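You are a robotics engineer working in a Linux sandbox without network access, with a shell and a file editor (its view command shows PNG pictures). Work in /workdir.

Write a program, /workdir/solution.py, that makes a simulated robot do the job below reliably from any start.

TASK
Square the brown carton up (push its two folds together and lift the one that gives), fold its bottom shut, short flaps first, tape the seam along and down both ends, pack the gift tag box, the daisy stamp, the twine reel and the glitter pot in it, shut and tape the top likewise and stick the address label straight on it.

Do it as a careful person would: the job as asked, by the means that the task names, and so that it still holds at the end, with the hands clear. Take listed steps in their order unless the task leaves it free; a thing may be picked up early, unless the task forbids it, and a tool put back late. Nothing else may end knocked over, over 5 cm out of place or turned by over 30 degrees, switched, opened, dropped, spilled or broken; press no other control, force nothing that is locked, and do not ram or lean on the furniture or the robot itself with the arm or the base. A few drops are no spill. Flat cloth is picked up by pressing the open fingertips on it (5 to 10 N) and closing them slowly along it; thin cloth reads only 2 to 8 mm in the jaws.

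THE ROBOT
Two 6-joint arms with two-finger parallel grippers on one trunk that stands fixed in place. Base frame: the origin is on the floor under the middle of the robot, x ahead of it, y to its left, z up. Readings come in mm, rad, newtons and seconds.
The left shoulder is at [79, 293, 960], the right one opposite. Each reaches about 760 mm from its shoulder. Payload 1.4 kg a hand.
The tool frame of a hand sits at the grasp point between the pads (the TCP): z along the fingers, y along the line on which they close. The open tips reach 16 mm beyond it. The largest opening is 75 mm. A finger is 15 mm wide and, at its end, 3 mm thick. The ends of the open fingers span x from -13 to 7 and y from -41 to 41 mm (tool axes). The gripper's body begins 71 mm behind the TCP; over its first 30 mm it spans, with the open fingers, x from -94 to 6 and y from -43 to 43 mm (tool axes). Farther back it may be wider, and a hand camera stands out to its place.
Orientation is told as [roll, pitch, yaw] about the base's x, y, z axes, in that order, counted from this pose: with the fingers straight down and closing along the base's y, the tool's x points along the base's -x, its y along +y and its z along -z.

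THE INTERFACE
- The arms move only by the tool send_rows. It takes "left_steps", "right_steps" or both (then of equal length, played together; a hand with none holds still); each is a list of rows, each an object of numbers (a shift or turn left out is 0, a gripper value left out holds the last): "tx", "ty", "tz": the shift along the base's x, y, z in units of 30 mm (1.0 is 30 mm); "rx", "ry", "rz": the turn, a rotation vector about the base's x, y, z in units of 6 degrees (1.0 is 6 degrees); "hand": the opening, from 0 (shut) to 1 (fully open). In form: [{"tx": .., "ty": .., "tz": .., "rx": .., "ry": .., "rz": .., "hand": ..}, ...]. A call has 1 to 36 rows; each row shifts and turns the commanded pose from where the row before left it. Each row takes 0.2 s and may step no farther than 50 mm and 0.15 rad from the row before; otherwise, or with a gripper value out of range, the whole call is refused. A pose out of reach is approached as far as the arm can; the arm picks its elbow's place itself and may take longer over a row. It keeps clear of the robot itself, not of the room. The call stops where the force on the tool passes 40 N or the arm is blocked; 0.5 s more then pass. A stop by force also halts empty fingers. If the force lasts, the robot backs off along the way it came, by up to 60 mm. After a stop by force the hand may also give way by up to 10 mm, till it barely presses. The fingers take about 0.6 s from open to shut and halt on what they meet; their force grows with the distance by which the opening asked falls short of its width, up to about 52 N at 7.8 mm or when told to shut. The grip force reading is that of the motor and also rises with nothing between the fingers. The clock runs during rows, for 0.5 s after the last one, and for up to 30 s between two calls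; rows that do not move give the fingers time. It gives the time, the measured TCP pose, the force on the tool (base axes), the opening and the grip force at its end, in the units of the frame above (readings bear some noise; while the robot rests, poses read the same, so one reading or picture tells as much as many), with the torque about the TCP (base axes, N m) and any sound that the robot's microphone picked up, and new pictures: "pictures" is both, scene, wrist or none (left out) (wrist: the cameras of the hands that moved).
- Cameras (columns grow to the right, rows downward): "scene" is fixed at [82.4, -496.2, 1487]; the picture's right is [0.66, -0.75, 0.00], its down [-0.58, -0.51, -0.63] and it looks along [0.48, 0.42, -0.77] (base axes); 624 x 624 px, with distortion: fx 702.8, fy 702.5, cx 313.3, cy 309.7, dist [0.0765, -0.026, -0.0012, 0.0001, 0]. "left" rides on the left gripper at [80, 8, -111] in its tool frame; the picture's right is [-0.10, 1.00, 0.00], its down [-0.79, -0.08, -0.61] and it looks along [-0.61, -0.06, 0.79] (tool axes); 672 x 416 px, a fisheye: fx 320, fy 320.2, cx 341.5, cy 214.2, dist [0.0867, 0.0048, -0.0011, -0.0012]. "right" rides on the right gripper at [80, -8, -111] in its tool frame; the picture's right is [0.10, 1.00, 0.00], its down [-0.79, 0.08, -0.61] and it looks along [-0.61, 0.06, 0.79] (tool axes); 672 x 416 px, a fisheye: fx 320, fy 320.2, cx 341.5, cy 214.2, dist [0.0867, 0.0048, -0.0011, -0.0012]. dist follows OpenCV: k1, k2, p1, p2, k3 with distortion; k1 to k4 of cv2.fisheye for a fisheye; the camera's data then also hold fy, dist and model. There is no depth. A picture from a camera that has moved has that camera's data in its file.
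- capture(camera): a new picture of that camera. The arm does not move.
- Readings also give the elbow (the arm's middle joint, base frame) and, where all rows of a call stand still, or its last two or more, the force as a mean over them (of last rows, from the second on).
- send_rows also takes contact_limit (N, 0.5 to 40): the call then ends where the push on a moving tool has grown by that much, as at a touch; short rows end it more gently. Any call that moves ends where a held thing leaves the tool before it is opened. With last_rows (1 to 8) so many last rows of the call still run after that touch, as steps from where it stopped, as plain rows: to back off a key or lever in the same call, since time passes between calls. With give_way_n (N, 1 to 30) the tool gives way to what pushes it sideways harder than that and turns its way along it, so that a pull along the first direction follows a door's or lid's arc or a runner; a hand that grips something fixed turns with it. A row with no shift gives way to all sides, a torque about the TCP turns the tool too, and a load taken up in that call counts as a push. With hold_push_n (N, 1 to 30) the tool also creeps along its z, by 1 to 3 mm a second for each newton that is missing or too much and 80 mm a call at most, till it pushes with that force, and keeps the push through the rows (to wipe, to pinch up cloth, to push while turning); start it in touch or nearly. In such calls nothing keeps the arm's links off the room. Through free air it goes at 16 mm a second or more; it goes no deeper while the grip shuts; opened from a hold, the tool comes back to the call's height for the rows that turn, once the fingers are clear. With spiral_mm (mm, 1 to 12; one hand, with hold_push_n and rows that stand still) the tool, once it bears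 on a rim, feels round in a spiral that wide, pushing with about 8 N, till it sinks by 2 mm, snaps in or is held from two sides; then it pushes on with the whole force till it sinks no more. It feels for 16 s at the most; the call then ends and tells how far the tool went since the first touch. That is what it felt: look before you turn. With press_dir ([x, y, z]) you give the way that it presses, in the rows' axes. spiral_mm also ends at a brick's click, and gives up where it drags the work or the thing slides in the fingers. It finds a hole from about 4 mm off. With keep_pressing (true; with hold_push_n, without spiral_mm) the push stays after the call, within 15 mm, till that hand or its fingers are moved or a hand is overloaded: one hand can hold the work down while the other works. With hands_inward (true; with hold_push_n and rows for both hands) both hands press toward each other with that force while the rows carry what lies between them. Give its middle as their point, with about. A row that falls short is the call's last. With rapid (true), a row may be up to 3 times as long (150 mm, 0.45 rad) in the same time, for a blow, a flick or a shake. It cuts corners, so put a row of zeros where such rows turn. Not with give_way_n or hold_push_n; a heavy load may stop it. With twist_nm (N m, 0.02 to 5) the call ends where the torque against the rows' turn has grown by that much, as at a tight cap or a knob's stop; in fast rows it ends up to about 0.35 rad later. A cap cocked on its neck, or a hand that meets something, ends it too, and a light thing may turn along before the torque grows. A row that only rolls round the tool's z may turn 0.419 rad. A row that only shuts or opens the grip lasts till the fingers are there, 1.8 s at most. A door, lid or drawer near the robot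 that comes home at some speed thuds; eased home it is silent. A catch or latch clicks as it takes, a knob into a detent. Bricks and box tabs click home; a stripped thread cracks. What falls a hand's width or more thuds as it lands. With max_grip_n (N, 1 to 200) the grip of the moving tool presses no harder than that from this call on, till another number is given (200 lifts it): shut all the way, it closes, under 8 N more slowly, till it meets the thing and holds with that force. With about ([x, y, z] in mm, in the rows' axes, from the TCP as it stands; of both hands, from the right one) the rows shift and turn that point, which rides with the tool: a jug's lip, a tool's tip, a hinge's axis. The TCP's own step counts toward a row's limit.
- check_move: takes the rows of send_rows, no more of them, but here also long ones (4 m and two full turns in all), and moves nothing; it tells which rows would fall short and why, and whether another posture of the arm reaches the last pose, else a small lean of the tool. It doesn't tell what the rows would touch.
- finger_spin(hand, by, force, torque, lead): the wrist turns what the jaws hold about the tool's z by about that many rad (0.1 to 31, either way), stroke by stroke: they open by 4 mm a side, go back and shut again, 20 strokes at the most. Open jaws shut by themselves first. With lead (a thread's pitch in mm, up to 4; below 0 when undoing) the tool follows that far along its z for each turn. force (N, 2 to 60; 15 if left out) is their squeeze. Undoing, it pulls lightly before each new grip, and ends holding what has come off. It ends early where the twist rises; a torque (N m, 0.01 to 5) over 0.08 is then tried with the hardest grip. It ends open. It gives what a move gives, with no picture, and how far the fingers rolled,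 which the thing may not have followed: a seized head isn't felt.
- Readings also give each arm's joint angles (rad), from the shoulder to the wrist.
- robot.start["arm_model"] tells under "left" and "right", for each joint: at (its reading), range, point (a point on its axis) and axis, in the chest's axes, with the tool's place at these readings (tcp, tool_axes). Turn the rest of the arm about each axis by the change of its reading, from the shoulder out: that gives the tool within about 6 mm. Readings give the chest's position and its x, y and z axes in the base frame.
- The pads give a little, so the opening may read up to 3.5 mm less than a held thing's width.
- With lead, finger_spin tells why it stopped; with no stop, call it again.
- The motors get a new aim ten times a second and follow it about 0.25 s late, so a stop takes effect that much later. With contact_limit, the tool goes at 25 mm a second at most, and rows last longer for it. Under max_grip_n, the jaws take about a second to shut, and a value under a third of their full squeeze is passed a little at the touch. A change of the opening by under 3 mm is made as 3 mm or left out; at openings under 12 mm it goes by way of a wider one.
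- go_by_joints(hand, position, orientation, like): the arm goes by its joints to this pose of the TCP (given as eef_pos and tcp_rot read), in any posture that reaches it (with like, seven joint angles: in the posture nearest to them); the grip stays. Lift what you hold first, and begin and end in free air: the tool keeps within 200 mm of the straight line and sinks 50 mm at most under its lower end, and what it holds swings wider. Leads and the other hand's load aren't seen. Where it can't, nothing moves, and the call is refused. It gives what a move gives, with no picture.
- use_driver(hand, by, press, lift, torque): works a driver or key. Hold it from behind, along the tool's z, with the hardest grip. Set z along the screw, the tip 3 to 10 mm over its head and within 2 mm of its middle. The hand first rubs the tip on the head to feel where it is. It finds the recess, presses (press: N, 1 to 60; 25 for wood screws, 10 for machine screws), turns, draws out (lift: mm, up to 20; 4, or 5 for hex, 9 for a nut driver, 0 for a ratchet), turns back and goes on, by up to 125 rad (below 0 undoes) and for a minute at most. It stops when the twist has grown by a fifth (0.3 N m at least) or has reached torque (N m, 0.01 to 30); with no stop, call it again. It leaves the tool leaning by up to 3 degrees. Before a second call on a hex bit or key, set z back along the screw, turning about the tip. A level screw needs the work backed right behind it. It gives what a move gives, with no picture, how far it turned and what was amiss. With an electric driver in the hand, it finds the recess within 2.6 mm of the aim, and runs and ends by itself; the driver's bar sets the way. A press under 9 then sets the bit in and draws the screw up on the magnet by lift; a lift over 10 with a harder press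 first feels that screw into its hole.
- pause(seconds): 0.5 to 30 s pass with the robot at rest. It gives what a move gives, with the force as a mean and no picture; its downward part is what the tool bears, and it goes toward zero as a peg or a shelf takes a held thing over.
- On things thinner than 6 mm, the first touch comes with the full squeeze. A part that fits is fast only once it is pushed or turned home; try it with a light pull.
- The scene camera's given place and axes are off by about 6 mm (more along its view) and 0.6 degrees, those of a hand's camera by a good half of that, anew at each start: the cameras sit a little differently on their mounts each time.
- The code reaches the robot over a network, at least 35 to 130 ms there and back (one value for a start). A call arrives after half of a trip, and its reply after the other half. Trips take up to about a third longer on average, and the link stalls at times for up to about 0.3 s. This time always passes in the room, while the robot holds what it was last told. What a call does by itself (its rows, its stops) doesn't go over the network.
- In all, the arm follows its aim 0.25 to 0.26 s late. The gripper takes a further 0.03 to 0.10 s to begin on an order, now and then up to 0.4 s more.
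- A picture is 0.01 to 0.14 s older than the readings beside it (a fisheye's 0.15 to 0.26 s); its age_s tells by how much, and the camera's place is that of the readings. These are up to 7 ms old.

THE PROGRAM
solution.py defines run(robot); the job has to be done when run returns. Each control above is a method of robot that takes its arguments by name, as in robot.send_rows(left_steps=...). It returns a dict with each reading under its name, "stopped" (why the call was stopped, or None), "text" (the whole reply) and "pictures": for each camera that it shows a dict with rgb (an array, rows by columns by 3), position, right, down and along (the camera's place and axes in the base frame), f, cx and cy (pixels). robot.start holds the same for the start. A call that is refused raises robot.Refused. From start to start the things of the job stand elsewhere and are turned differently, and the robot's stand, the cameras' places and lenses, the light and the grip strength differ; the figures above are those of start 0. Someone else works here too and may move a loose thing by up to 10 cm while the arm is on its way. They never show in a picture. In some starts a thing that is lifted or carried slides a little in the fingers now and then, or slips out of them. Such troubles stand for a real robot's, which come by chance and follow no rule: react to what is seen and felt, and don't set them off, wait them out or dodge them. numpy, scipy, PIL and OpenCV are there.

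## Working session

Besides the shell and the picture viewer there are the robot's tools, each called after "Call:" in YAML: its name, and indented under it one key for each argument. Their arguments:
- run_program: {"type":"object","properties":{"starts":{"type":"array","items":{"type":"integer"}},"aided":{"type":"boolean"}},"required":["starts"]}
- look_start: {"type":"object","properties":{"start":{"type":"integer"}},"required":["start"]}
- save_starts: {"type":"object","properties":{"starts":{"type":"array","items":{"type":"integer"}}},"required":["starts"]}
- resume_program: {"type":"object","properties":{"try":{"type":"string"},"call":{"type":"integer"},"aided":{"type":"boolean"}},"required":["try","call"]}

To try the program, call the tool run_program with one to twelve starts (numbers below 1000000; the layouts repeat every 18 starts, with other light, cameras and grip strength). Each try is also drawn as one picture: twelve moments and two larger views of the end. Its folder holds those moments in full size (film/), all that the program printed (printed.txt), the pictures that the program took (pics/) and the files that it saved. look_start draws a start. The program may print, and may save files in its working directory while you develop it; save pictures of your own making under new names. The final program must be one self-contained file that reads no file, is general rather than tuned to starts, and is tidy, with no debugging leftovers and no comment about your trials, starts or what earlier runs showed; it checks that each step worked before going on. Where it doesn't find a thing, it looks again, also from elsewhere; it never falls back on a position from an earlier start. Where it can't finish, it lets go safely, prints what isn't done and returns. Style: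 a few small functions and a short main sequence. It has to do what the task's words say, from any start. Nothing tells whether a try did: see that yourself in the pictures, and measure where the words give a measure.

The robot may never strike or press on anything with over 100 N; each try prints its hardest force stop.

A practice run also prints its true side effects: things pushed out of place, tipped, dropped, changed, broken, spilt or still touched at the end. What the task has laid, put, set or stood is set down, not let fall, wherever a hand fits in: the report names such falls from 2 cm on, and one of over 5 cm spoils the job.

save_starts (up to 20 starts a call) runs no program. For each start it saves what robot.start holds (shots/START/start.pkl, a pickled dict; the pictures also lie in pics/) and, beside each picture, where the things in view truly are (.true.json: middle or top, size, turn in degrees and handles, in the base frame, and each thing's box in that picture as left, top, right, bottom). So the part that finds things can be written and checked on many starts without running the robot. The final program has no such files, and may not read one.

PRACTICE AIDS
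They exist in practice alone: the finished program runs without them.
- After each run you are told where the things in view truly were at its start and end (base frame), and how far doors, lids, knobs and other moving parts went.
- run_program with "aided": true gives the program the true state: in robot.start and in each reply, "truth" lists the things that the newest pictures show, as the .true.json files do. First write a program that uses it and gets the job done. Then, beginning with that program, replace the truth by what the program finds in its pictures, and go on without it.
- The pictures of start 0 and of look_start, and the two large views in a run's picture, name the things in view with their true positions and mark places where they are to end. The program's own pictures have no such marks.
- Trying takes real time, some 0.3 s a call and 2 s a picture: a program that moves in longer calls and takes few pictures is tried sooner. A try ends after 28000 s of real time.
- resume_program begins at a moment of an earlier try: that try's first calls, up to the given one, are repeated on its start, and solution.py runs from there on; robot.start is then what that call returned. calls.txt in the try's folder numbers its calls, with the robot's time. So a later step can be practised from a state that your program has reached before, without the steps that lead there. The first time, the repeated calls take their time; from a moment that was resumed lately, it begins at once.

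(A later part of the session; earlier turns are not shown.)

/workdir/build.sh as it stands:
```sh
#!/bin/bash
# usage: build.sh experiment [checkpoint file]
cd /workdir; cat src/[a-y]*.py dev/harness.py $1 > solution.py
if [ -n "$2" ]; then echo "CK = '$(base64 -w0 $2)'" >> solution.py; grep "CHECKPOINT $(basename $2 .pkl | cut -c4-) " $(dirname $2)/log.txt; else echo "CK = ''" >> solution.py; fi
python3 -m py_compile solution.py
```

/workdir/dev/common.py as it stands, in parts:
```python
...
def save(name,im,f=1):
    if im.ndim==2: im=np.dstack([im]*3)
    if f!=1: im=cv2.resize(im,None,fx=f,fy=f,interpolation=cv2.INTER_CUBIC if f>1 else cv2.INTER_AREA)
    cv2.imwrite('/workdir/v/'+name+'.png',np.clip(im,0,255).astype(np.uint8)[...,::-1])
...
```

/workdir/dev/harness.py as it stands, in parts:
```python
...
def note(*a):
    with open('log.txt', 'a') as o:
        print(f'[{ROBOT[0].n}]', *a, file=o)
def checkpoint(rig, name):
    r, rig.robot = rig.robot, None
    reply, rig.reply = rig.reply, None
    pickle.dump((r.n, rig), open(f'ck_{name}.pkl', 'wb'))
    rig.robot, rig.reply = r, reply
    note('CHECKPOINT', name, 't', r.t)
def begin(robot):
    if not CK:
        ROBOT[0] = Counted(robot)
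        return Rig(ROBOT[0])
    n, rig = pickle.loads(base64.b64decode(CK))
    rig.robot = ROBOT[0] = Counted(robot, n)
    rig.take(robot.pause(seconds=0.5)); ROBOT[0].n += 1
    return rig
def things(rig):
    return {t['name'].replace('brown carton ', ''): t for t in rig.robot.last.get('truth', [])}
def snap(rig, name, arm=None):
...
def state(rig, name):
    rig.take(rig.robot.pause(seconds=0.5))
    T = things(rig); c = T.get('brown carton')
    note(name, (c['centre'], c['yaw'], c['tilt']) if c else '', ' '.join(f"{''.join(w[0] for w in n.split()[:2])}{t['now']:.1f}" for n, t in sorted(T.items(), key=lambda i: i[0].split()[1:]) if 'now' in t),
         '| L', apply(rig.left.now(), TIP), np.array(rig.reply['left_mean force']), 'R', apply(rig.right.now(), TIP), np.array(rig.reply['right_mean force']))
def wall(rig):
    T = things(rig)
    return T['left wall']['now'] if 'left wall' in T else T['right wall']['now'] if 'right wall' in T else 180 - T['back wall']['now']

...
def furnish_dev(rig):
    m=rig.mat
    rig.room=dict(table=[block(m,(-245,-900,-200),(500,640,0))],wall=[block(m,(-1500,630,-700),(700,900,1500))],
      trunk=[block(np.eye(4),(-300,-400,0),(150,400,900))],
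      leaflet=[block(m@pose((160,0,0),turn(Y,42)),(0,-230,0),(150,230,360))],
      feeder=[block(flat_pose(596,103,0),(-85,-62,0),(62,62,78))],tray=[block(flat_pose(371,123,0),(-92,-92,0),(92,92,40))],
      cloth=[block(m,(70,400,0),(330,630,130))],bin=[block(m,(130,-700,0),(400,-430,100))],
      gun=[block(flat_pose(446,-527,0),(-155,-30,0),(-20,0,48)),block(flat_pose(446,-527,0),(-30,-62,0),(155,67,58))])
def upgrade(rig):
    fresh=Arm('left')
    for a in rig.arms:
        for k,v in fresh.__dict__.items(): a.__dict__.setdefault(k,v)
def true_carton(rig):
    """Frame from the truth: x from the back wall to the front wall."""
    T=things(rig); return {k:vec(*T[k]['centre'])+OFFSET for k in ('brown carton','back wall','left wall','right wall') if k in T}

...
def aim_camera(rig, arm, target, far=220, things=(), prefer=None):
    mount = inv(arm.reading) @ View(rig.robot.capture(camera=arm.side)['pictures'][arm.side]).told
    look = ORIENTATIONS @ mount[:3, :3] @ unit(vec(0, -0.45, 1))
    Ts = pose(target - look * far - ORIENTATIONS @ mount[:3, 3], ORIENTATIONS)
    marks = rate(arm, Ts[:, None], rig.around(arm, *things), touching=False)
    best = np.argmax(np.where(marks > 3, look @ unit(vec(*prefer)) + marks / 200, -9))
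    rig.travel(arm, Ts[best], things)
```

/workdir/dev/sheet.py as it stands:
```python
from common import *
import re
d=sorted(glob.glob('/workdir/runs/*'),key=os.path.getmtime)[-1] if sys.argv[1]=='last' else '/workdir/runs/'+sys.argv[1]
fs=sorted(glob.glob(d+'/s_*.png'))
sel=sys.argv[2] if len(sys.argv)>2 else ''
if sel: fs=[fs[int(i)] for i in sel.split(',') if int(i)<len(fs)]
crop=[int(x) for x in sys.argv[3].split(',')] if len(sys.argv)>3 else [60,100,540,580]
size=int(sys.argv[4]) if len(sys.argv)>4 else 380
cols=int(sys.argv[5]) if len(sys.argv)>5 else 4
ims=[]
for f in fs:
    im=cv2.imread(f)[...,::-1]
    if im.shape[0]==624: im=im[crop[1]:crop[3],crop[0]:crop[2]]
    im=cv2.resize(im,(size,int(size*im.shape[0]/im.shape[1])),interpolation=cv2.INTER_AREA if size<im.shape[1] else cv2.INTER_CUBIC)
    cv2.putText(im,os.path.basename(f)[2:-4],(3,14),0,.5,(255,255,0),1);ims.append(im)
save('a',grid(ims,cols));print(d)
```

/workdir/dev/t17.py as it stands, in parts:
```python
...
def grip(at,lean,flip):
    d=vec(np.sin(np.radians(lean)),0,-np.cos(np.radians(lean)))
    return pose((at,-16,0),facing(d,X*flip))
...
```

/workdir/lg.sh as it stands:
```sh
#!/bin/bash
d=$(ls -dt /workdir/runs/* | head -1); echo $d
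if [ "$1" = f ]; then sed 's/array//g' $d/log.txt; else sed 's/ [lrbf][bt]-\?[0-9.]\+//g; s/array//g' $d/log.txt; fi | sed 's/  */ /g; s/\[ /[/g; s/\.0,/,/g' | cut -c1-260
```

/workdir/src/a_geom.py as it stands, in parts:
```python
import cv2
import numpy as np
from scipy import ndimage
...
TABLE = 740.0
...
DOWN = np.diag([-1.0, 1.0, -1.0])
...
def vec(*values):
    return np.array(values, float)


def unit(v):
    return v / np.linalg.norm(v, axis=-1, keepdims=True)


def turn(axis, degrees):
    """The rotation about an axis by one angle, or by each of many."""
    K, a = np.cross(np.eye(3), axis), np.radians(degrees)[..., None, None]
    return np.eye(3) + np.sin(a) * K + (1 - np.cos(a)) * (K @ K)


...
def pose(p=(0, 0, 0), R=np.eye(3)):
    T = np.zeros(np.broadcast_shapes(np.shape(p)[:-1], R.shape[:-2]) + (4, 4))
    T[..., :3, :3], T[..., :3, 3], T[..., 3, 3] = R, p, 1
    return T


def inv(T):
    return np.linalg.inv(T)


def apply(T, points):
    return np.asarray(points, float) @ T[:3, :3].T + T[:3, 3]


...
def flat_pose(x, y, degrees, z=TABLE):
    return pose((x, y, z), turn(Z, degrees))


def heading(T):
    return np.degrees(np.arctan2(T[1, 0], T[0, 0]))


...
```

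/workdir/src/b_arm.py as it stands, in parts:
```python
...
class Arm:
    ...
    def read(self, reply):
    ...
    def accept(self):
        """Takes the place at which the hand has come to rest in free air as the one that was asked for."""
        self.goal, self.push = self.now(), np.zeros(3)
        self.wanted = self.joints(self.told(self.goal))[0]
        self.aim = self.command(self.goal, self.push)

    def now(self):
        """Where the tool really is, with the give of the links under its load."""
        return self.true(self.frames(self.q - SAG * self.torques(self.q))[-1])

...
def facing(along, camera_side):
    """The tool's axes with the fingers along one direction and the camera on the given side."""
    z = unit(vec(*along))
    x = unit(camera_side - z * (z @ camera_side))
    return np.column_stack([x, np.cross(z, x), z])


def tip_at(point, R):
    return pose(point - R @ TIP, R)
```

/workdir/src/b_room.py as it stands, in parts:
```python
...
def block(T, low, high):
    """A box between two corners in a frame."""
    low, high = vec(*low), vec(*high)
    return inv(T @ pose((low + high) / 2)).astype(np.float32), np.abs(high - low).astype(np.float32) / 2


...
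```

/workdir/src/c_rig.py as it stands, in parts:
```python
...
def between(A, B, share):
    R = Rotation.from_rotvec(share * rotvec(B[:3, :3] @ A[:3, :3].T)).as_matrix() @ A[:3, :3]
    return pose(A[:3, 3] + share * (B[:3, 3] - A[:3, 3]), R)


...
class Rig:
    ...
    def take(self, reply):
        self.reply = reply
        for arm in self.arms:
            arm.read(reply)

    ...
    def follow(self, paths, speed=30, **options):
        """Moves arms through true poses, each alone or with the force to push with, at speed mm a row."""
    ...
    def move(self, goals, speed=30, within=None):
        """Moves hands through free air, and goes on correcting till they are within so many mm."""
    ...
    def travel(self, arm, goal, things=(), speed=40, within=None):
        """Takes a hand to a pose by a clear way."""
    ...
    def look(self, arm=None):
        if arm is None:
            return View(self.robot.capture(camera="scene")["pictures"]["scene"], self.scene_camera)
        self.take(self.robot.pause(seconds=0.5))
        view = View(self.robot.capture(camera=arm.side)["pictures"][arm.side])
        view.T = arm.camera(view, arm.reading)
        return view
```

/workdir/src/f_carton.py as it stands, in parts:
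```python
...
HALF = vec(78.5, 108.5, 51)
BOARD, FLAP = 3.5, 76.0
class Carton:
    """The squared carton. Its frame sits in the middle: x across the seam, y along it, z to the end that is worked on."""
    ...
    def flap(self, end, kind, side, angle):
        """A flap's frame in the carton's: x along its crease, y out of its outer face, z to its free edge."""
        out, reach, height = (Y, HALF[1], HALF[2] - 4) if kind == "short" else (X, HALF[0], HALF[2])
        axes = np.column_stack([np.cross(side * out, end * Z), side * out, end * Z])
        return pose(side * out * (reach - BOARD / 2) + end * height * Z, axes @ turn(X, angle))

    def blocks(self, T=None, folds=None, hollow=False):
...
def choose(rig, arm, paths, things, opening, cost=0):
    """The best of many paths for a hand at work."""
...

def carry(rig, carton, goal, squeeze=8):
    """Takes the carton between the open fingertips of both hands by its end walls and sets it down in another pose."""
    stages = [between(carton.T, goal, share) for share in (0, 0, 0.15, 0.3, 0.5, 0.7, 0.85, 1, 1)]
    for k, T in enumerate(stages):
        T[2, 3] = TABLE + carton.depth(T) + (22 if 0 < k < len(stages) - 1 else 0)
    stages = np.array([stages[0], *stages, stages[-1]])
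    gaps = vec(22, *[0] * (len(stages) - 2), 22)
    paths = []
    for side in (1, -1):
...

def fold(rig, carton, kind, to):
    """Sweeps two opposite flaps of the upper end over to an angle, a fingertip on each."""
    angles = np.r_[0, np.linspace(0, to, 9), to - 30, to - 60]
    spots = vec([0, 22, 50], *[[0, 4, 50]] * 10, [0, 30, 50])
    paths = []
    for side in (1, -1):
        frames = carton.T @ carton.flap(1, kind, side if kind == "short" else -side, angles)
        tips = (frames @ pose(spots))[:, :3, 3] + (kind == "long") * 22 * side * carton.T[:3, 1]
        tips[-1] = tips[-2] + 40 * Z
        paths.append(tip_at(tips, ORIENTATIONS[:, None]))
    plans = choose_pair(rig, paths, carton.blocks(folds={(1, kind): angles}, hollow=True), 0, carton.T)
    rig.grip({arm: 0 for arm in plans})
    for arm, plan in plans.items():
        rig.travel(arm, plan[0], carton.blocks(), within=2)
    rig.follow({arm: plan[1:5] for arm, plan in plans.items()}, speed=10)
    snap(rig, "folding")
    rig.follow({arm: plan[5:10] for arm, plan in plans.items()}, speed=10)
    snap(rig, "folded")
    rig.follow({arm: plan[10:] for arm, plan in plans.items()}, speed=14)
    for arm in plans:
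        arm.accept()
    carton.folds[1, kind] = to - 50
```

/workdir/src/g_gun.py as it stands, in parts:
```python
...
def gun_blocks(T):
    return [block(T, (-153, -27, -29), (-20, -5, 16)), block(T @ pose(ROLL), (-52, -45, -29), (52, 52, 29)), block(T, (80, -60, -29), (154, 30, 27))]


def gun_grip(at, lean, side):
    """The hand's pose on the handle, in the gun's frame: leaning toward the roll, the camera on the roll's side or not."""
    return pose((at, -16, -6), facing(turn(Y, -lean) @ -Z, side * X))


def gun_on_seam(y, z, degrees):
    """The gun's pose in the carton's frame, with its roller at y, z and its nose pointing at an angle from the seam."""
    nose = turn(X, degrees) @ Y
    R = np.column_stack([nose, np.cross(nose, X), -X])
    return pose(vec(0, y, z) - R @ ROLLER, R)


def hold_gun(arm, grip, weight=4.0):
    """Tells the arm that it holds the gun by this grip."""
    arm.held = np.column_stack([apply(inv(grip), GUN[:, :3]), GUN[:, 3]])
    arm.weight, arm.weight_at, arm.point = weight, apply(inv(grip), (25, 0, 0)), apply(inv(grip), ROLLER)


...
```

View /workdir/v/a.png

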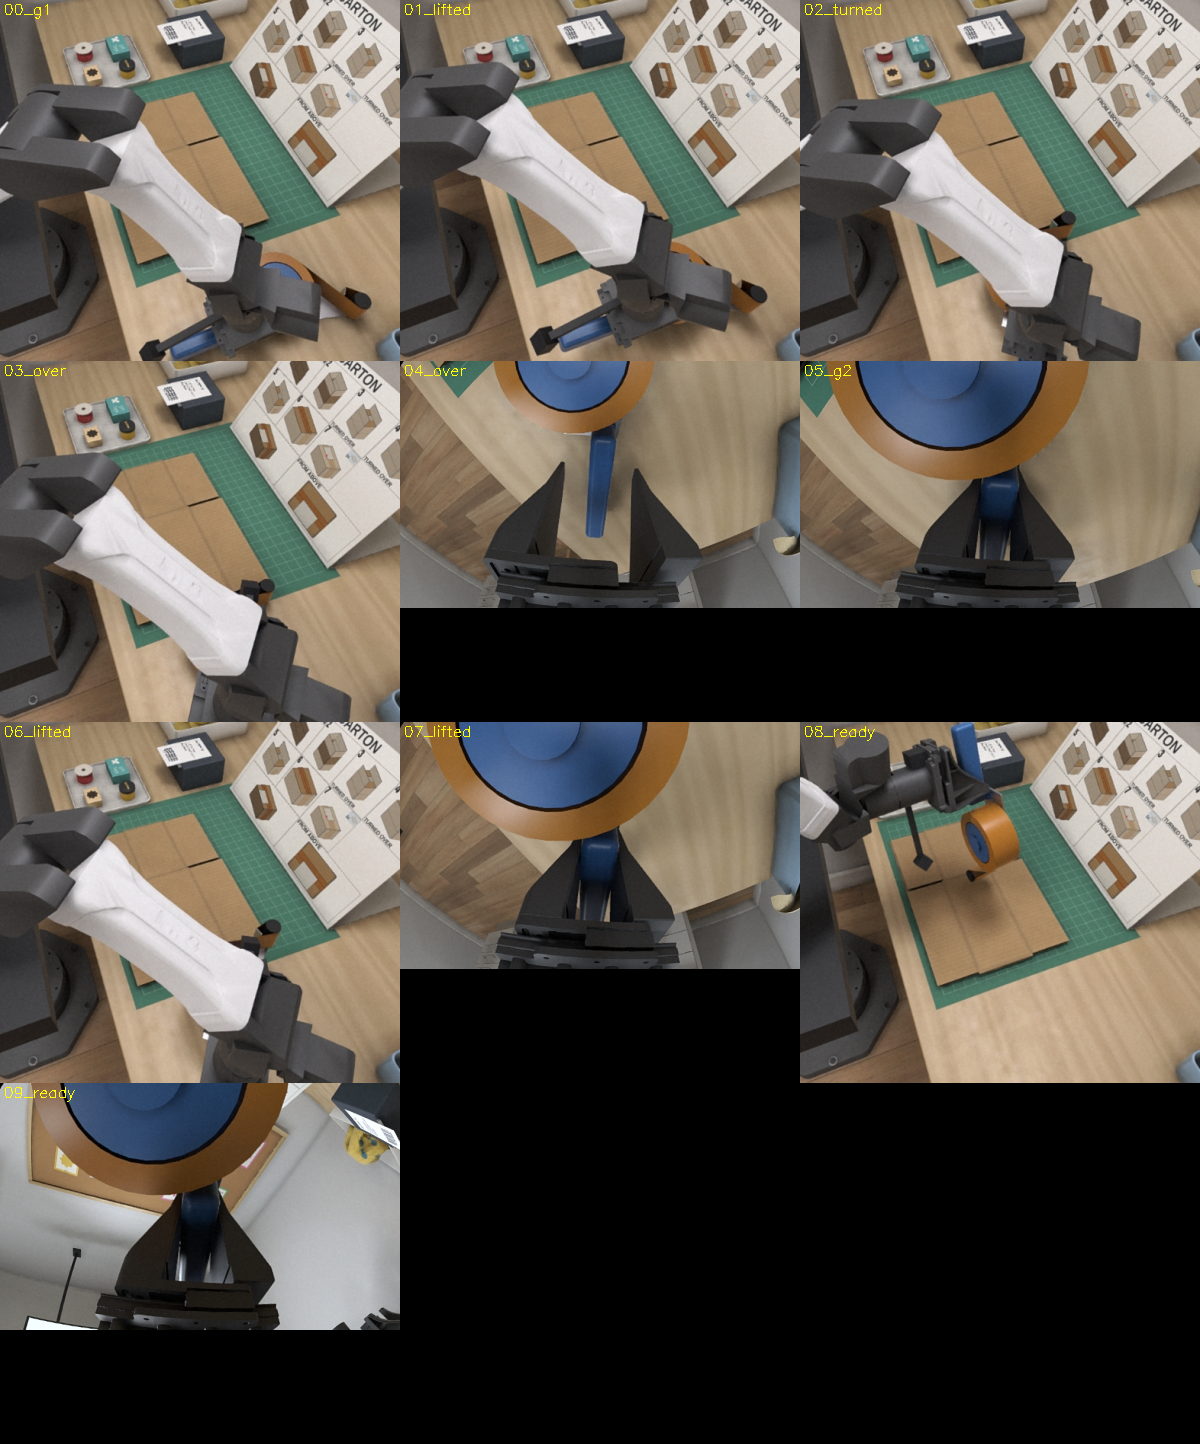

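```bash
cd /workdir; sed -i 's/weight=3.0/weight=4.0/; s/(15, 0, 0)/(25, 0, 0)/' src/g_gun.py; cat > dev/e1.py <<'E'

def run(robot):
    rig=begin(robot)
    L,R=rig.arms
    g2=gun_grip(-42,0,1); hold_gun(R,g2)
    C=flat_pose(420,-170,0)
    rig.grip({L:0})
    flat=[block(flat_pose(416,-142,0),(-130,-260,0),(130,110,12))]
    RL=facing((0.1,-0.8,-0.7),Z+X*-0.0-Y)
    RL=facing((0.35,-0.6,-0.75),-X)
    rig.travel(L,tip_at(vec(380,-50,775),RL),flat,within=2)
    rig.follow({L:[tip_at(vec(380,-50,750),RL),(tip_at(vec(380,-50,747),RL),-12*Z)]},speed=8)
    def at(y,z,th): return C@gun_on_seam(y,z,th)@g2
    def rep(name,pic=False):
        rig.take(rig.robot.pause(seconds=1))
        note(name,'roller',apply(inv(C)@R.now(),R.point),'F',np.array(rig.reply['right_mean force']),np.array(rig.reply['right_torque'])*100, [l for l in rig.reply['text'].split('\n') if 'sound' in l or 'hear' in l])
        if pic: snap(rig,name); note([ (k,v) for k,v in things(rig).items() if 'tape' in k and 'gun' not in k])
    rig.move({R:at(-190,45,265)},within=2); rep('above')
    rig.follow({R:[at(-190,26,265)]},speed=6); rep('near')
    rig.follow({R:[(at(-190,24,265),-5*Z)]},speed=6); rep('press',True)
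    for y in (-180,-160,-130,-100):
        rig.follow({R:[(at(y,24,265),-5*Z)]},speed=8); rep(f'y{y}',y in(-160,-100))
    checkpoint(rig,'laid')
    for th in (285,300,310,320,330):
        rig.follow({R:[(at(-100,24,th),-5*Z)]},speed=8); rep(f'th{th}',th>305)
    rig.follow({R:[at(-100,60,320)]},speed=8); rep('lift',True)
    rig.follow({R:[at(-60,110,280)]},speed=12); rep('away',True)
    note(list(things(rig)))
E
./build.sh dev/e1.py runs/022_start16/ck_gun.pkl
```

```text
[111] CHECKPOINT gun t 159.4
```

Call:
resume_program:
  try: "runs/022_start16"
  call: 111
  aided: true

```text
start 16: the program ran to its end; ended at 218 s after 41 calls; force stops 0; side effects: carton left is still touched; order gun is still touched; picture: runs/023_start16/film.png
truly, at the start (base frame, mm): brown carton middle [425.0, -140.0, 742.0], turned -90.0 degrees; gift tag box middle [422.0, 160.0, 758.0], turned -90.0 degrees; brown carton inside top [380.0, -140.0, 818.0], turned -90.0 degrees; daisy stamp middle [338.0, 83.0, 756.0], turned -90.0 degrees; twine reel middle [338.0, 167.0, 761.0], turned -90.0 degrees; glitter pot middle [422.0, 75.0, 761.0], turned -90.0 degrees; address label middle [579.0, 105.0, 815.0], turned -90.0 degrees; brown carton left bottom flap middle [340.0, -110.0, 748.0], turned to 0.0 degrees (shut 90.0, open 0.0); brown carton front bottom flap middle [336.0, -140.0, 742.0], turned to 0.0 degrees (shut 90.0, open 0.0); picking tray middle [380.0, 125.0, 746.0], turned -90.0 degrees; brown carton left wall middle [425.0, -110.0, 748.0], turned to 2.0 degrees (shut 90.0, open 0.0); brown carton back bottom flap middle [336.0, -290.0, 751.0], turned to 0.0 degrees (shut 90.0, open 0.0); brown carton left top flap middle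 [510.0, -110.0, 748.0], turned to 0.0 degrees (shut 90.0, open 0.0); brown carton back wall middle [425.0, -290.0, 751.0], turned to 178.0 degrees (shut 90.0, open 0.0); brown carton front top flap middle [514.0, -140.0, 742.0], turned to 0.0 degrees (shut 90.0, open 0.0); brown carton right bottom flap middle [340.0, -320.0, 744.0], turned to -0.0 degrees (shut 90.0, open 0.0)
truly, at the end (base frame, mm): brown carton middle [425.0, -141.0, 742.0], turned -90.0 degrees; gift tag box middle [422.0, 160.0, 758.0], turned -90.0 degrees; brown carton inside top [380.0, -140.0, 818.0], turned -90.0 degrees; daisy stamp middle [338.0, 83.0, 756.0], turned -90.0 degrees; twine reel middle [338.0, 167.0, 761.0], turned -90.0 degrees; glitter pot middle [422.0, 75.0, 761.0], turned -90.0 degrees; address label middle [579.0, 105.0, 815.0], turned -90.0 degrees; blue tape gun middle [434.0, -263.0, 1083.0], turned -89.0 degrees; brown carton left wall middle [425.0, -110.0, 748.0], turned to 2.0 degrees (shut 90.0, open 0.0); brown carton left bottom flap middle [340.0, -110.0, 748.0], turned to 0.0 degrees (shut 90.0, open 0.0); brown carton front bottom flap middle [336.0, -140.0, 742.0], turned to 0.1 degrees (shut 90.0, open 0.0); brown carton left top flap middle [510.0, -110.0, 748.0], turned to 0.0 degrees (shut 90.0, open 0.0); brown carton front top flap middle [514.0, -141.0, 742.0], turned to 0.0 degrees (shut 90.0, open 0.0); picking tray middle [380.0, 125.0, 746.0], turned -90.0 degrees; brown carton back wall middle [425.0, -290.0, 751.0], turned to 178.0 degrees (shut 90.0, open 0.0); brown carton back bottom flap middle [336.0, -290.0, 751.0], turned to 0.0 degrees (shut 90.0, open 0.0)
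truly, parts that move: brown carton left bottom flap turns from 90 (shut) to 0 (open) degrees: 0 at the start, 0 to 0 on the way, 0 at the end; brown carton front bottom flap turns from 90 (shut) to 0 (open) degrees: 0 at the start, 0 to 0.1 on the way, 0.1 at the end; brown carton left wall turns from 90 (shut) to 0 (open) degrees: 2 at the start, 2 to 2 on the way, 2 at the end; brown carton back bottom flap turns from 90 (shut) to 0 (open) degrees: 0 at the start, 0 to 0 on the way, 0 at the end; brown carton left top flap turns from 90 (shut) to 0 (open) degrees: 0 at the start, 0 to 0 on the way, 0 at the end; brown carton back wall turns from 90 (shut) to 0 (open) degrees: 178 at the start, 178 to 178 on the way, 178 at the end; brown carton front top flap turns from 90 (shut) to 0 (open) degrees: 0 at the start, 0 to 0 on the way, 0 at the end; brown carton right bottom flap turns from 90 (shut) to 0 (open) degrees: -0 at the start, -0 to -0 on the way, -0 at the end
```

```bash
cd /workdir; ./lg.sh | grep -v "| L"; grep -v "stopped=None.*w[0-9.]* *$" $(ls -dt runs/* | head -1)/trace.txt | cut -c1-300 | grep -v capture | tail -20; cd dev; python3 sheet.py last "" 200,250,520,570 400 4
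```

```text
/workdir/runs/023_start16
[118] above roller [1.9 -189. 45.8] F [-2.1 1.8 -3.9] [12. -3. -1.] []
[120] near roller [2.5 -189.7 28.9] F [0.1 -0.8 -1.1] [17. 7. 6.] []
[122] press roller [-0.5 -188. 23.8] F [0.7 -1.2 0.9] [18. 10. 2.] []
[123] []
[125] y-180 roller [-1.6 -181.5 23.5] F [2. -1.9 -3.1] [17. -4. 6.] []
[127] y-160 roller [-1.7 -161.7 23.7] F [2.3 -1.7 -2.3] [15. -2. 2.] []
[128] []
[130] y-130 roller [-1.6 -132.5 23.6] F [2.6 -1.7 -2. ] [16. 8. 5.] []
[132] y-100 roller [-1.9 -103.9 23.4] F [-1.9 -1.3 1.1] [15. 3. 8.] []
[133] []
[133] CHECKPOINT laid t 191.1
[135] th285 roller [-0.9 -102.7 22.5] F [-1.9 1.8 2.2] [25. 0. -5.] []
[135] OUT OF REACH right -0.10178622752657729 [447. -391.1 892.5] [-0.5 0.5 1.2 -1.6 0.5 0.4]
[137] th300 roller [-2.3 -100.5 22. ] F [-0.9 1.6 2.5] [35. 8. -6.] []
[137] OUT OF REACH right -0.2126316846053935 [447.2 -414.2 871.9] [-0.6 0.7 1.1 -1.7 0.6 0.6]
[139] th310 roller [-2.7 -101. 22.1] F [-1. 0.9 3.5] [39. 10. -5.] []
[140] []
[140] OUT OF REACH right -0.30570705732767633 [447.3 -432.8 846.9] [-0.6 0.8 1. -1.8 0.7 0.8]
[142] th320 roller [-3.2 -100.6 22. ] F [-0.8 1.3 1.9] [28. 1. -4.] []
[143] []
[143] OUT OF REACH right -0.3791988985724799 [447.2 -446.2 818.3] [-0.7 1. 0.9 -1.9 0.7 0.9]
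[145] th330 roller [-3.1 -98.5 22.5] F [-0.7 0.8 3.9] [46. 16. -9.] []
[146] []
[146] OUT OF REACH right -0.35093650605976756 [447.7 -442.8 829.3] [-0.7 1. 0.9 -1.9 0.7 0.9]
[148] lift roller [-17.3 -96.7 66.9] F [-0.5 -0.8 -6.6] [-2. -12. 3.] []
[149] []
[149] OUT OF REACH right -0.15531036941294984 [450.1 -420.4 912.1] [-0.6 0.6 1.1 -1.7 0.6 0.8]
[151] away roller [3.7 -93. 189.2] F [-2.6 -2.1 -5.8] [19. -8. 5.] []
[152] []
[152] ['brown carton', 'gift tag box', 'inside', 'daisy stamp', 'twine reel', 'glitter pot', 'address label', 'blue tape gun', 'left wall', 'left bottom flap', 'front bottom flap', 'left top flap', 'front top flap', 'picking tray', 'back wall', 'back bottom fl
118 t=172.9 pause [('seconds', 1)] stopped=None  
120 t=176.1 pause [('seconds', 1)] stopped=None  
122 t=178.8 pause [('seconds', 1)] stopped=None  
125 t=181.7 pause [('seconds', 1)] stopped=None  
127 t=184.6 pause [('seconds', 1)] stopped=None  
130 t=187.9 pause [('seconds', 1)] stopped=None  
132 t=191.1 pause [('seconds', 1)] stopped=None  
135 t=195.4 pause [('seconds', 1)] stopped=None  
136 t=197.1 send_rows [('right_steps', 7)] stopped=None R [445.2, -372.0, 903.0] F[-0.7, 1.3, 2.8] w21.8 right hand out of reach, approached as far as the arm can: row 5 (row 5: joint 4 at its end (1 is at the shoulder); short by 8.0 mm and 0.035 rad)
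137 t=198.7 pause [('seconds', 1)] stopped=None  
138 t=199.8 send_rows [('right_steps', 5)] stopped=None R [445.6, -377.2, 899.5] F[-0.4, 1.3, 3.4] w21.8 right hand out of reach, approached as far as the arm can: row 2 (row 2: joint 4 at its end (1 is at the shoulder); short by 7.0 mm and 0.035 rad)
139 t=201.5 pause [('seconds', 1)] stopped=None  
141 t=202.8 send_rows [('right_steps', 5)] stopped=None R [446.9, -380.4, 897.2] F[-2.0, 1.8, 0.1] w21.8 right hand out of reach, approached as far as the arm can: row 2 (row 2: joint 4 at its end (1 is at the shoulder); short by 7.0 mm and 0.035 rad)
142 t=204.4 pause [('seconds', 1)] stopped=None  
144 t=205.7 send_rows [('right_steps', 5)] stopped=None R [446.9, -383.8, 891.7] F[-0.9, 1.0, 4.4] w21.8 right hand out of reach, approached as far as the arm can: row 2 (row 2: joint 4 at its end (1 is at the shoulder); short by 8.0 mm and 0.035 rad)
145 t=207.3 pause [('seconds', 1)] stopped=None  
148 t=211.7 pause [('seconds', 1)] stopped=None  
151 t=217.4 pause [('seconds', 1)] stopped=None  
/workdir/runs/023_start16
```

View /workdir/v/a.png

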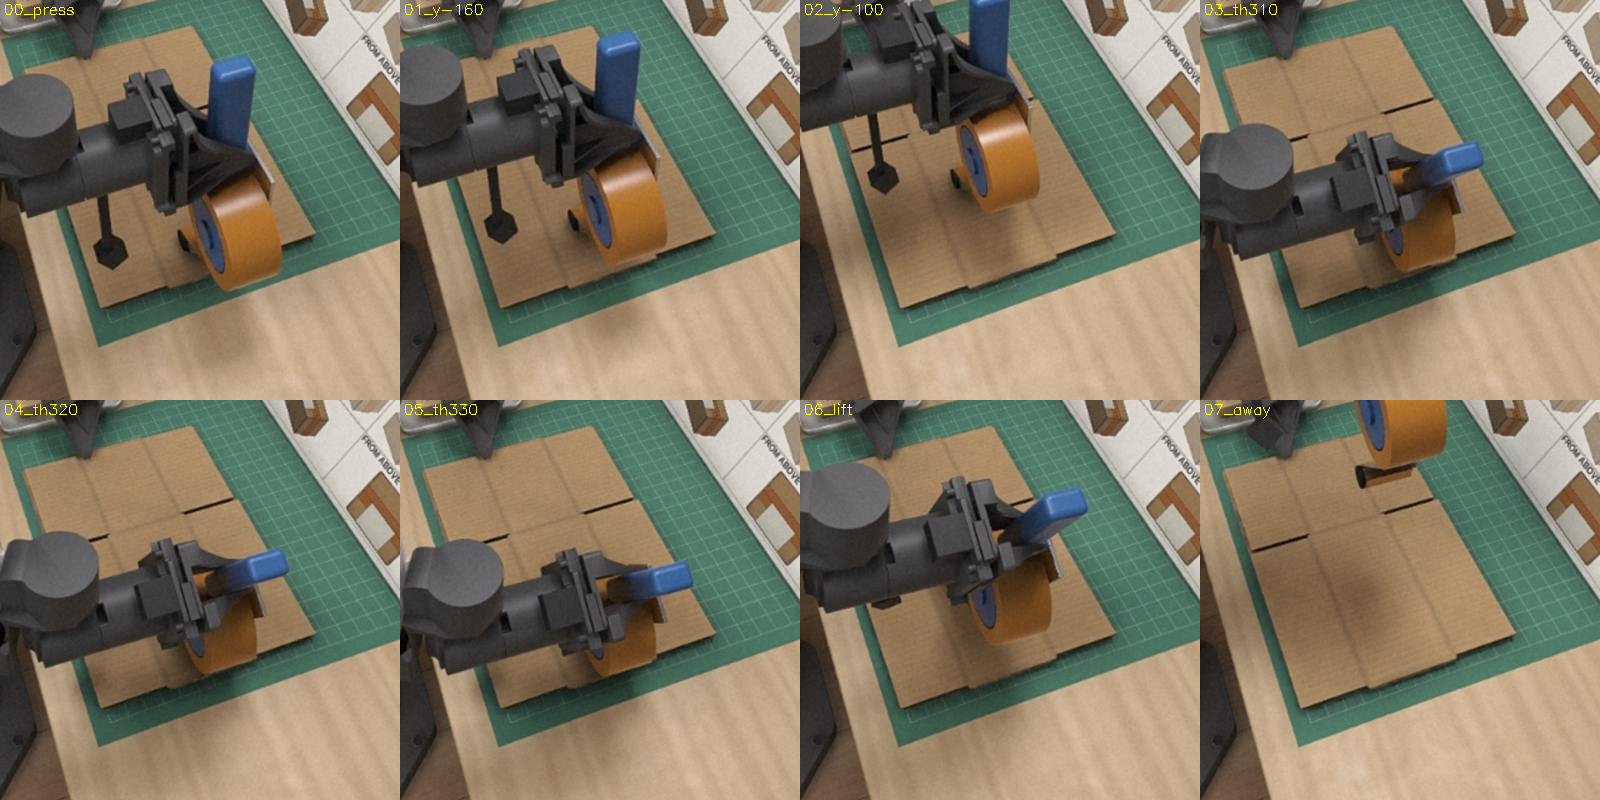

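```bash
cd /workdir; cat > dev/e1.py <<'E'

def run(robot):
    rig=begin(robot)
    L,R=rig.arms
    g2=gun_grip(-42,0,1); hold_gun(R,g2)
    C=flat_pose(430,-170,0)
    flat=[block(flat_pose(416,-142,0),(-130,-260,0),(130,110,12))]
    def at(y,z,th): return C@gun_on_seam(y,z,th)@g2
    def rep(name,pic=False):
        rig.take(rig.robot.pause(seconds=1))
        note(name,'roller',apply(inv(C)@R.now(),R.point),'F',np.array(rig.reply['right_mean force']),np.array(rig.reply['right_torque'])*100)
        if pic: snap(rig,name,L); note([ (k,v) for k,v in things(rig).items() if 'tape' in k and 'gun' not in k])
    rig.move({R:at(-190,45,250)},within=2); rep('above')
    aim_camera(rig,L,vec(430,-200,755),200,flat+gun_blocks(R.goal@inv(g2)),(0.8,-0.5,-0.5))
    rig.follow({R:[at(-190,26,250)]},speed=6); rep('near')
    for z,f in ((22,4),(18,8),(16,12)):
        rig.follow({R:[(at(-190,z,250),-f*Z)]},speed=6); rep(f'press{f}')
    for y in (-180,-160,-130,-90):
        rig.follow({R:[(at(y,17,250),-12*Z)]},speed=8); rep(f'y{y}',y in(-160,-90))
    snap(rig,'scene')
    checkpoint(rig,'laid')
    rig.follow({R:[at(-90,50,250)]},speed=8); rep('lift',True)
    snap(rig,'scene')
E
./build.sh dev/e1.py runs/022_start16/ck_gun.pkl
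```

```text
[111] CHECKPOINT gun t 159.4
```

Call:
resume_program:
  try: "runs/022_start16"
  call: 111
  aided: true

```text
start 16: the program ran to its end; ended at 201 s after 33 calls; force stops 0; side effects: order gun is still touched; picture: runs/024_start16/film.png
truly, at the start (base frame, mm): brown carton middle [425.0, -140.0, 742.0], turned -90.0 degrees; gift tag box middle [422.0, 160.0, 758.0], turned -90.0 degrees; brown carton inside top [380.0, -140.0, 818.0], turned -90.0 degrees; daisy stamp middle [338.0, 83.0, 756.0], turned -90.0 degrees; twine reel middle [338.0, 167.0, 761.0], turned -90.0 degrees; glitter pot middle [422.0, 75.0, 761.0], turned -90.0 degrees; address label middle [579.0, 105.0, 815.0], turned -90.0 degrees; brown carton left bottom flap middle [340.0, -110.0, 748.0], turned to 0.0 degrees (shut 90.0, open 0.0); brown carton front bottom flap middle [336.0, -140.0, 742.0], turned to 0.0 degrees (shut 90.0, open 0.0); picking tray middle [380.0, 125.0, 746.0], turned -90.0 degrees; brown carton left wall middle [425.0, -110.0, 748.0], turned to 2.0 degrees (shut 90.0, open 0.0); brown carton back bottom flap middle [336.0, -290.0, 751.0], turned to 0.0 degrees (shut 90.0, open 0.0); brown carton left top flap middle [510.0, -110.0, 748.0], turned to 0.0 degrees (shut 90.0, open 0.0); brown carton back wall middle [425.0, -290.0, 751.0], turned to 178.0 degrees (shut 90.0, open 0.0); brown carton front top flap middle [514.0, -140.0, 742.0], turned to 0.0 degrees (shut 90.0, open 0.0); brown carton right bottom flap middle [340.0, -320.0, 744.0], turned to -0.0 degrees (shut 90.0, open 0.0)
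truly, at the end (base frame, mm): brown carton middle [425.0, -140.0, 745.0], turned -90.0 degrees; brown carton inside top [380.0, -143.0, 822.0], turned -90.0 degrees; daisy stamp middle [338.0, 83.0, 756.0], turned -90.0 degrees; address label middle [579.0, 105.0, 815.0], turned -90.0 degrees; blue tape gun middle [434.0, -264.0, 914.0], turned -98.0 degrees; brown carton left wall middle [425.0, -110.0, 753.0], turned to 2.0 degrees (shut 90.0, open 0.0); brown carton front bottom flap middle [336.0, -140.0, 745.0], turned to -0.0 degrees (shut 90.0, open 0.0); brown carton left bottom flap middle [340.0, -110.0, 753.0], turned to 0.0 degrees (shut 90.0, open 0.0); brown carton front top flap middle [514.0, -140.0, 745.0], turned to -0.0 degrees (shut 90.0, open 0.0); brown carton left top flap middle [510.0, -110.0, 753.0], turned to 0.0 degrees (shut 90.0, open 0.0); brown carton back wall middle [425.0, -290.0, 749.0], turned to 178.0 degrees (shut 90.0, open 0.0); brown carton back bottom flap middle [336.0, -290.0, 749.0], turned to 0.0 degrees (shut 90.0, open 0.0); brown carton right wall middle [425.0, -320.0, 742.0], turned to 2.0 degrees (shut 90.0, open 0.0); brown carton back top flap middle [514.0, -290.0, 749.0], turned to 0.0 degrees (shut 90.0, open 0.0); brown carton right bottom flap middle [340.0, -320.0, 742.0], turned to 0.0 degrees (shut 90.0, open 0.0); brown carton right top flap middle [510.0, -320.0, 742.0], turned to 0.0 degrees (shut 90.0, open 0.0)
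truly, parts that move: brown carton left bottom flap turns from 90 (shut) to 0 (open) degrees: 0 at the start, 0 to 0 on the way, 0 at the end; brown carton front bottom flap turns from 90 (shut) to 0 (open) degrees: 0 at the start, 0 to 0 on the way, -0 at the end; brown carton left wall turns from 90 (shut) to 0 (open) degrees: 2 at the start, 2 to 2 on the way, 2 at the end; brown carton back bottom flap turns from 90 (shut) to 0 (open) degrees: 0 at the start, 0 to 0 on the way, 0 at the end; brown carton left top flap turns from 90 (shut) to 0 (open) degrees: 0 at the start, 0 to 0 on the way, 0 at the end; brown carton back wall turns from 90 (shut) to 0 (open) degrees: 178 at the start, 178 to 178 on the way, 178 at the end; brown carton front top flap turns from 90 (shut) to 0 (open) degrees: 0 at the start, 0 to 0 on the way, -0 at the end; brown carton right bottom flap turns from 90 (shut) to 0 (open) degrees: -0 at the start, -0 to -0 on the way, 0 at the end
```

```bash
cd /workdir; ./lg.sh | grep -v "| L"; grep -v "stopped=None.*w[0-9.]* *$" $(ls -dt runs/* | head -1)/trace.txt | cut -c1-300 | grep -v "stopped=None *$" | tail; cd dev; python3 sheet.py last "" 200,250,520,570 500 3
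```

```text
/workdir/runs/024_start16
[116] above roller [-2.6 -189.8 43.9] F [2.3 0.8 -6.1] [21. -7. -5.]
[120] near roller [-0. -190.7 25.2] F [0.1 -0.1 -1.1] [18. 8. 2.]
[122] press4 roller [-2.7 -190.1 19.9] F [0.8 -0.6 2.6] [3. 6. 7.]
[124] press8 roller [2.4 -190.2 20.9] F [-0. -1.5 5. ] [-11. 18. 6.]
[126] press12 roller [4.8 -189.8 22.1] F [-0.5 -0.1 10.3] [-22. 35. 1.]
[128] y-180 roller [0.9 -184.8 22.4] F [1.1 -2.6 7.3] [-36. 14. 13.]
[130] y-160 roller [1.9 -170.4 23.2] F [-1.9 -2.6 8.8] [-43. 31. 9.]
[132] []
[134] y-130 roller [3. -144.8 23.4] F [-1.2 -3. 8.4] [-59. 20. 14.]
[136] y-90 roller [4. -104. 24.6] F [-1.1 -3.4 9.1] [-58. 19. 14.]
[138] []
[139] CHECKPOINT laid t 196.0
[141] lift roller [-14.7 -99.8 22. ] F [-0.2 -0.6 -5.2] [-2. -13. 3.]
[143] []
140 t=198.0 send_rows [('right_steps', 5)] stopped=None R [453.4, -233.4, 932.4] F[-0.6, -0.3, -5.0] w21.8 right hand out of reach, approached as far as the arm can: row 4 (row 4: the arm would meet the other arm; short by 26.0 mm and 0.07 rad)
/workdir/runs/024_start16
```

View /workdir/v/a.png

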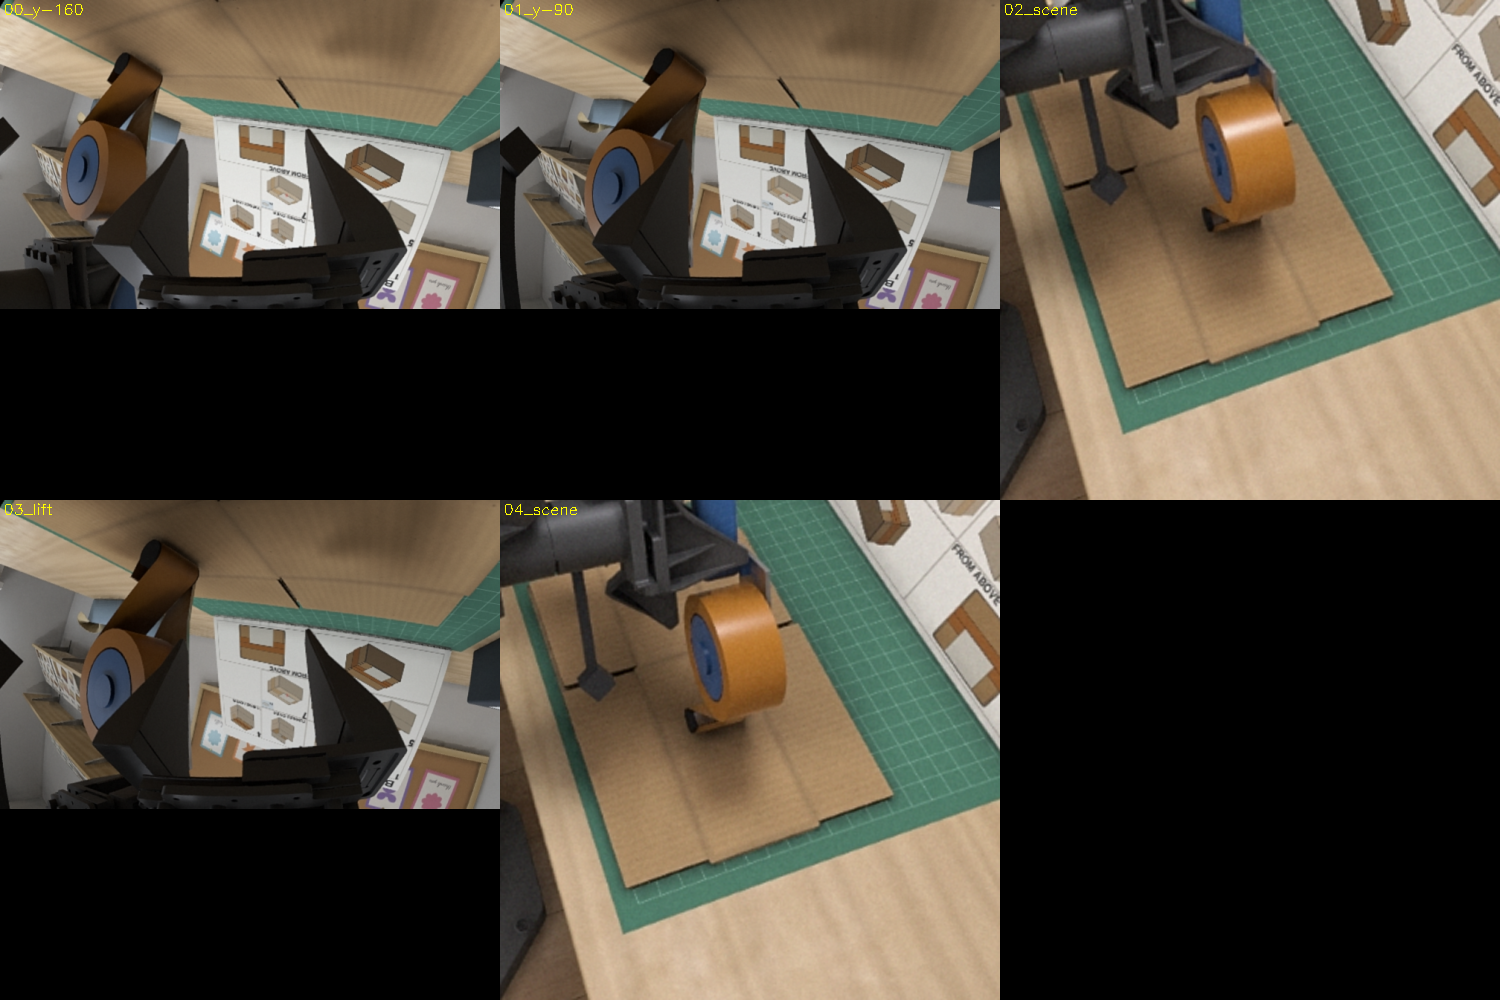

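```bash
cd /workdir; python3 - <<'E'
import sys; sys.path.insert(0,'dev')
from common import *
a=cv2.imread('runs/024_start16/s_01_y-90.png')[...,::-1][40:240,110:330]
b=cv2.imread('runs/024_start16/s_02_scene.png')[...,::-1][330:430,300:410]
c=cv2.imread('runs/023_start16/s_07_away.png')[...,::-1][230:330,310:420]
f=lambda a,k:np.clip((cv2.resize(a,None,fx=k,fy=k,interpolation=cv2.INTER_CUBIC)/255.).clip(0,1)**0.6*255,0,255)
save('a',np.hstack([f(a,2.5),f(b,5),f(c,5)]))
E
```

```text
(no output)
```

View /workdir/v/a.png

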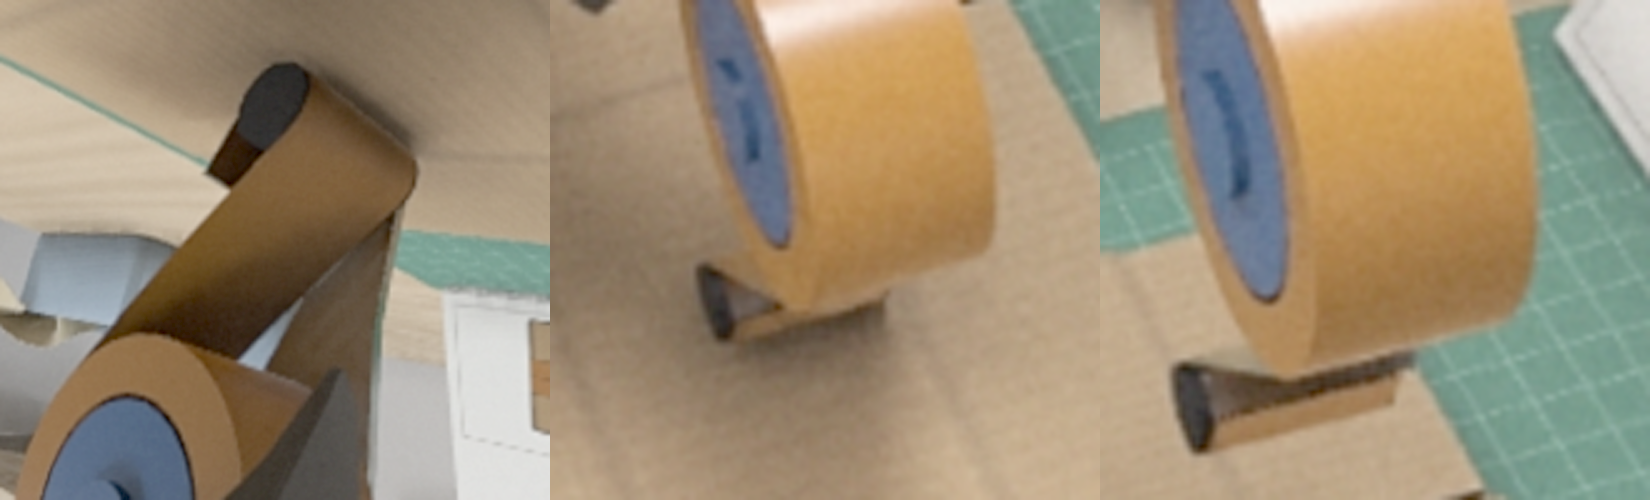

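```bash
cd /workdir; python3 - <<'E'
s=open('src/f_carton.py').read()
a=s.index('def carry(');b=s.index('def fold(')
s=s[:a]+'''def stand_up(rig, carton, goal):
    """Takes the lying carton by its upper flap and rolls it upright over its far lower edge."""
    arm, edge = rig.right, pose((-HALF[0], 0, -HALF[2] - FLAP))
    tilts = vec(0, 0, 0, 12, 25, 38, 48, 58, 68, 79, 90, 90)
    start = carton.T @ edge @ pose(R=turn(Y, 90))
    stages = np.array([between(start, goal @ edge, min(tilt / 48, 1)) @ pose(R=turn(Y, tilt - 90)) @ inv(edge) for tilt in tilts])
    paths, costs = [], []
    for first, last, along, yaw, roll in itertools.product((-15, -25, -35), (0, 10, 20), (-25, 0, 25), range(-40, 41, 10), (0, 180)):
        flaps = stages @ carton.flap(1, "long", 1, first + (last - first) * tilts / 90)
        flaps[:3] = pose(vec([-45, 0, 8], [-10, 0, -0.5 * abs(first)], [0, 0, 0]) @ start[:3, :3].T) @ flaps[:3]
        flaps[-1] = flaps[-1] @ pose((0, 0, 65))
        paths.append(flaps @ pose((along, 0, 38), turn(Y, yaw) @ turn(X, 180) @ turn(Z, roll)))
        costs.append((abs(first) + last + abs(along) + abs(yaw) / 2) / 12)
    plan = choose(rig, arm, np.array(paths), [block(stages, -HALF, HALF)], 1, np.array(costs))
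    rig.grip({arm: 1})
    rig.travel(arm, plan[0], carton.blocks(), within=2)
    rig.follow({arm: plan[1:3]}, speed=10)
    rig.grip({arm: 0}, rows=5)
    snap(rig, "pinched")
    rig.follow({arm: plan[3:7]}, speed=12)
    snap(rig, "half")
    rig.follow({arm: [(T, -1.5 * Z) for T in plan[7:-1]]}, speed=12)
    snap(rig, "up")
    rig.follow({arm: plan[-2:-1]})
    rig.grip({arm: 0.5})
    rig.move({arm: plan[-1]}, speed=15)
    carton.T = goal


'''+s[b:]
open('src/f_carton.py','w').write(s)
s=open('src/a_geom.py').read()
s=s.replace('import cv2\n','import itertools\n\nimport cv2\n',1)
open('src/a_geom.py','w').write(s)
E
cat >> dev/harness.py <<'E'
def truth_frame(rig, flip=1):
    """Carton frame from the truth of its walls; x from the front wall to the back wall."""
    rig.look(); t = true_carton(rig); f = t['brown carton']; b = t['back wall']
    y = unit(t['left wall'] - t['right wall']); x = b - f; x = unit(x - y * (x @ y))
    if flip < 0: y = -y
    return pose((f + b) / 2, np.column_stack([x, y, np.cross(x, y)]))
E
cat > dev/e1.py <<'E'

def run(robot):
    rig=begin(robot); upgrade(rig); furnish_dev(rig)
    L,R=rig.arms
    L.accept();R.accept()
    carton=Carton(flat_pose(422-9,-137-2,-3,TABLE+78.5)@pose(R=turn(Y,-90)))
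    rig.travel(L,pose((270,280,1010),turn(Y,-15)@DOWN),carton.blocks())
    stand_up(rig,carton,flat_pose(450,-170,15,TABLE+127))
    rig.travel(R,pose((270,-300,1010),turn(Y,-15)@DOWN),carton.blocks())
    snap(rig,'stood'); T=truth_frame(rig); note(T[:3,3],heading(T),T[2,2])
    checkpoint(rig,'stood')
    carton.T=flat_pose(*T[:2,3],heading(T),TABLE+127); rig.carton=carton
    fold(rig,carton,'short',130)
    snap(rig,'short'); rig.robot.pause(seconds=10); state(rig,'later')
    checkpoint(rig,'short')
E
./build.sh dev/e1.py runs/014_start16/ck_square.pkl
```

```text
[164] CHECKPOINT square t 231.0
```

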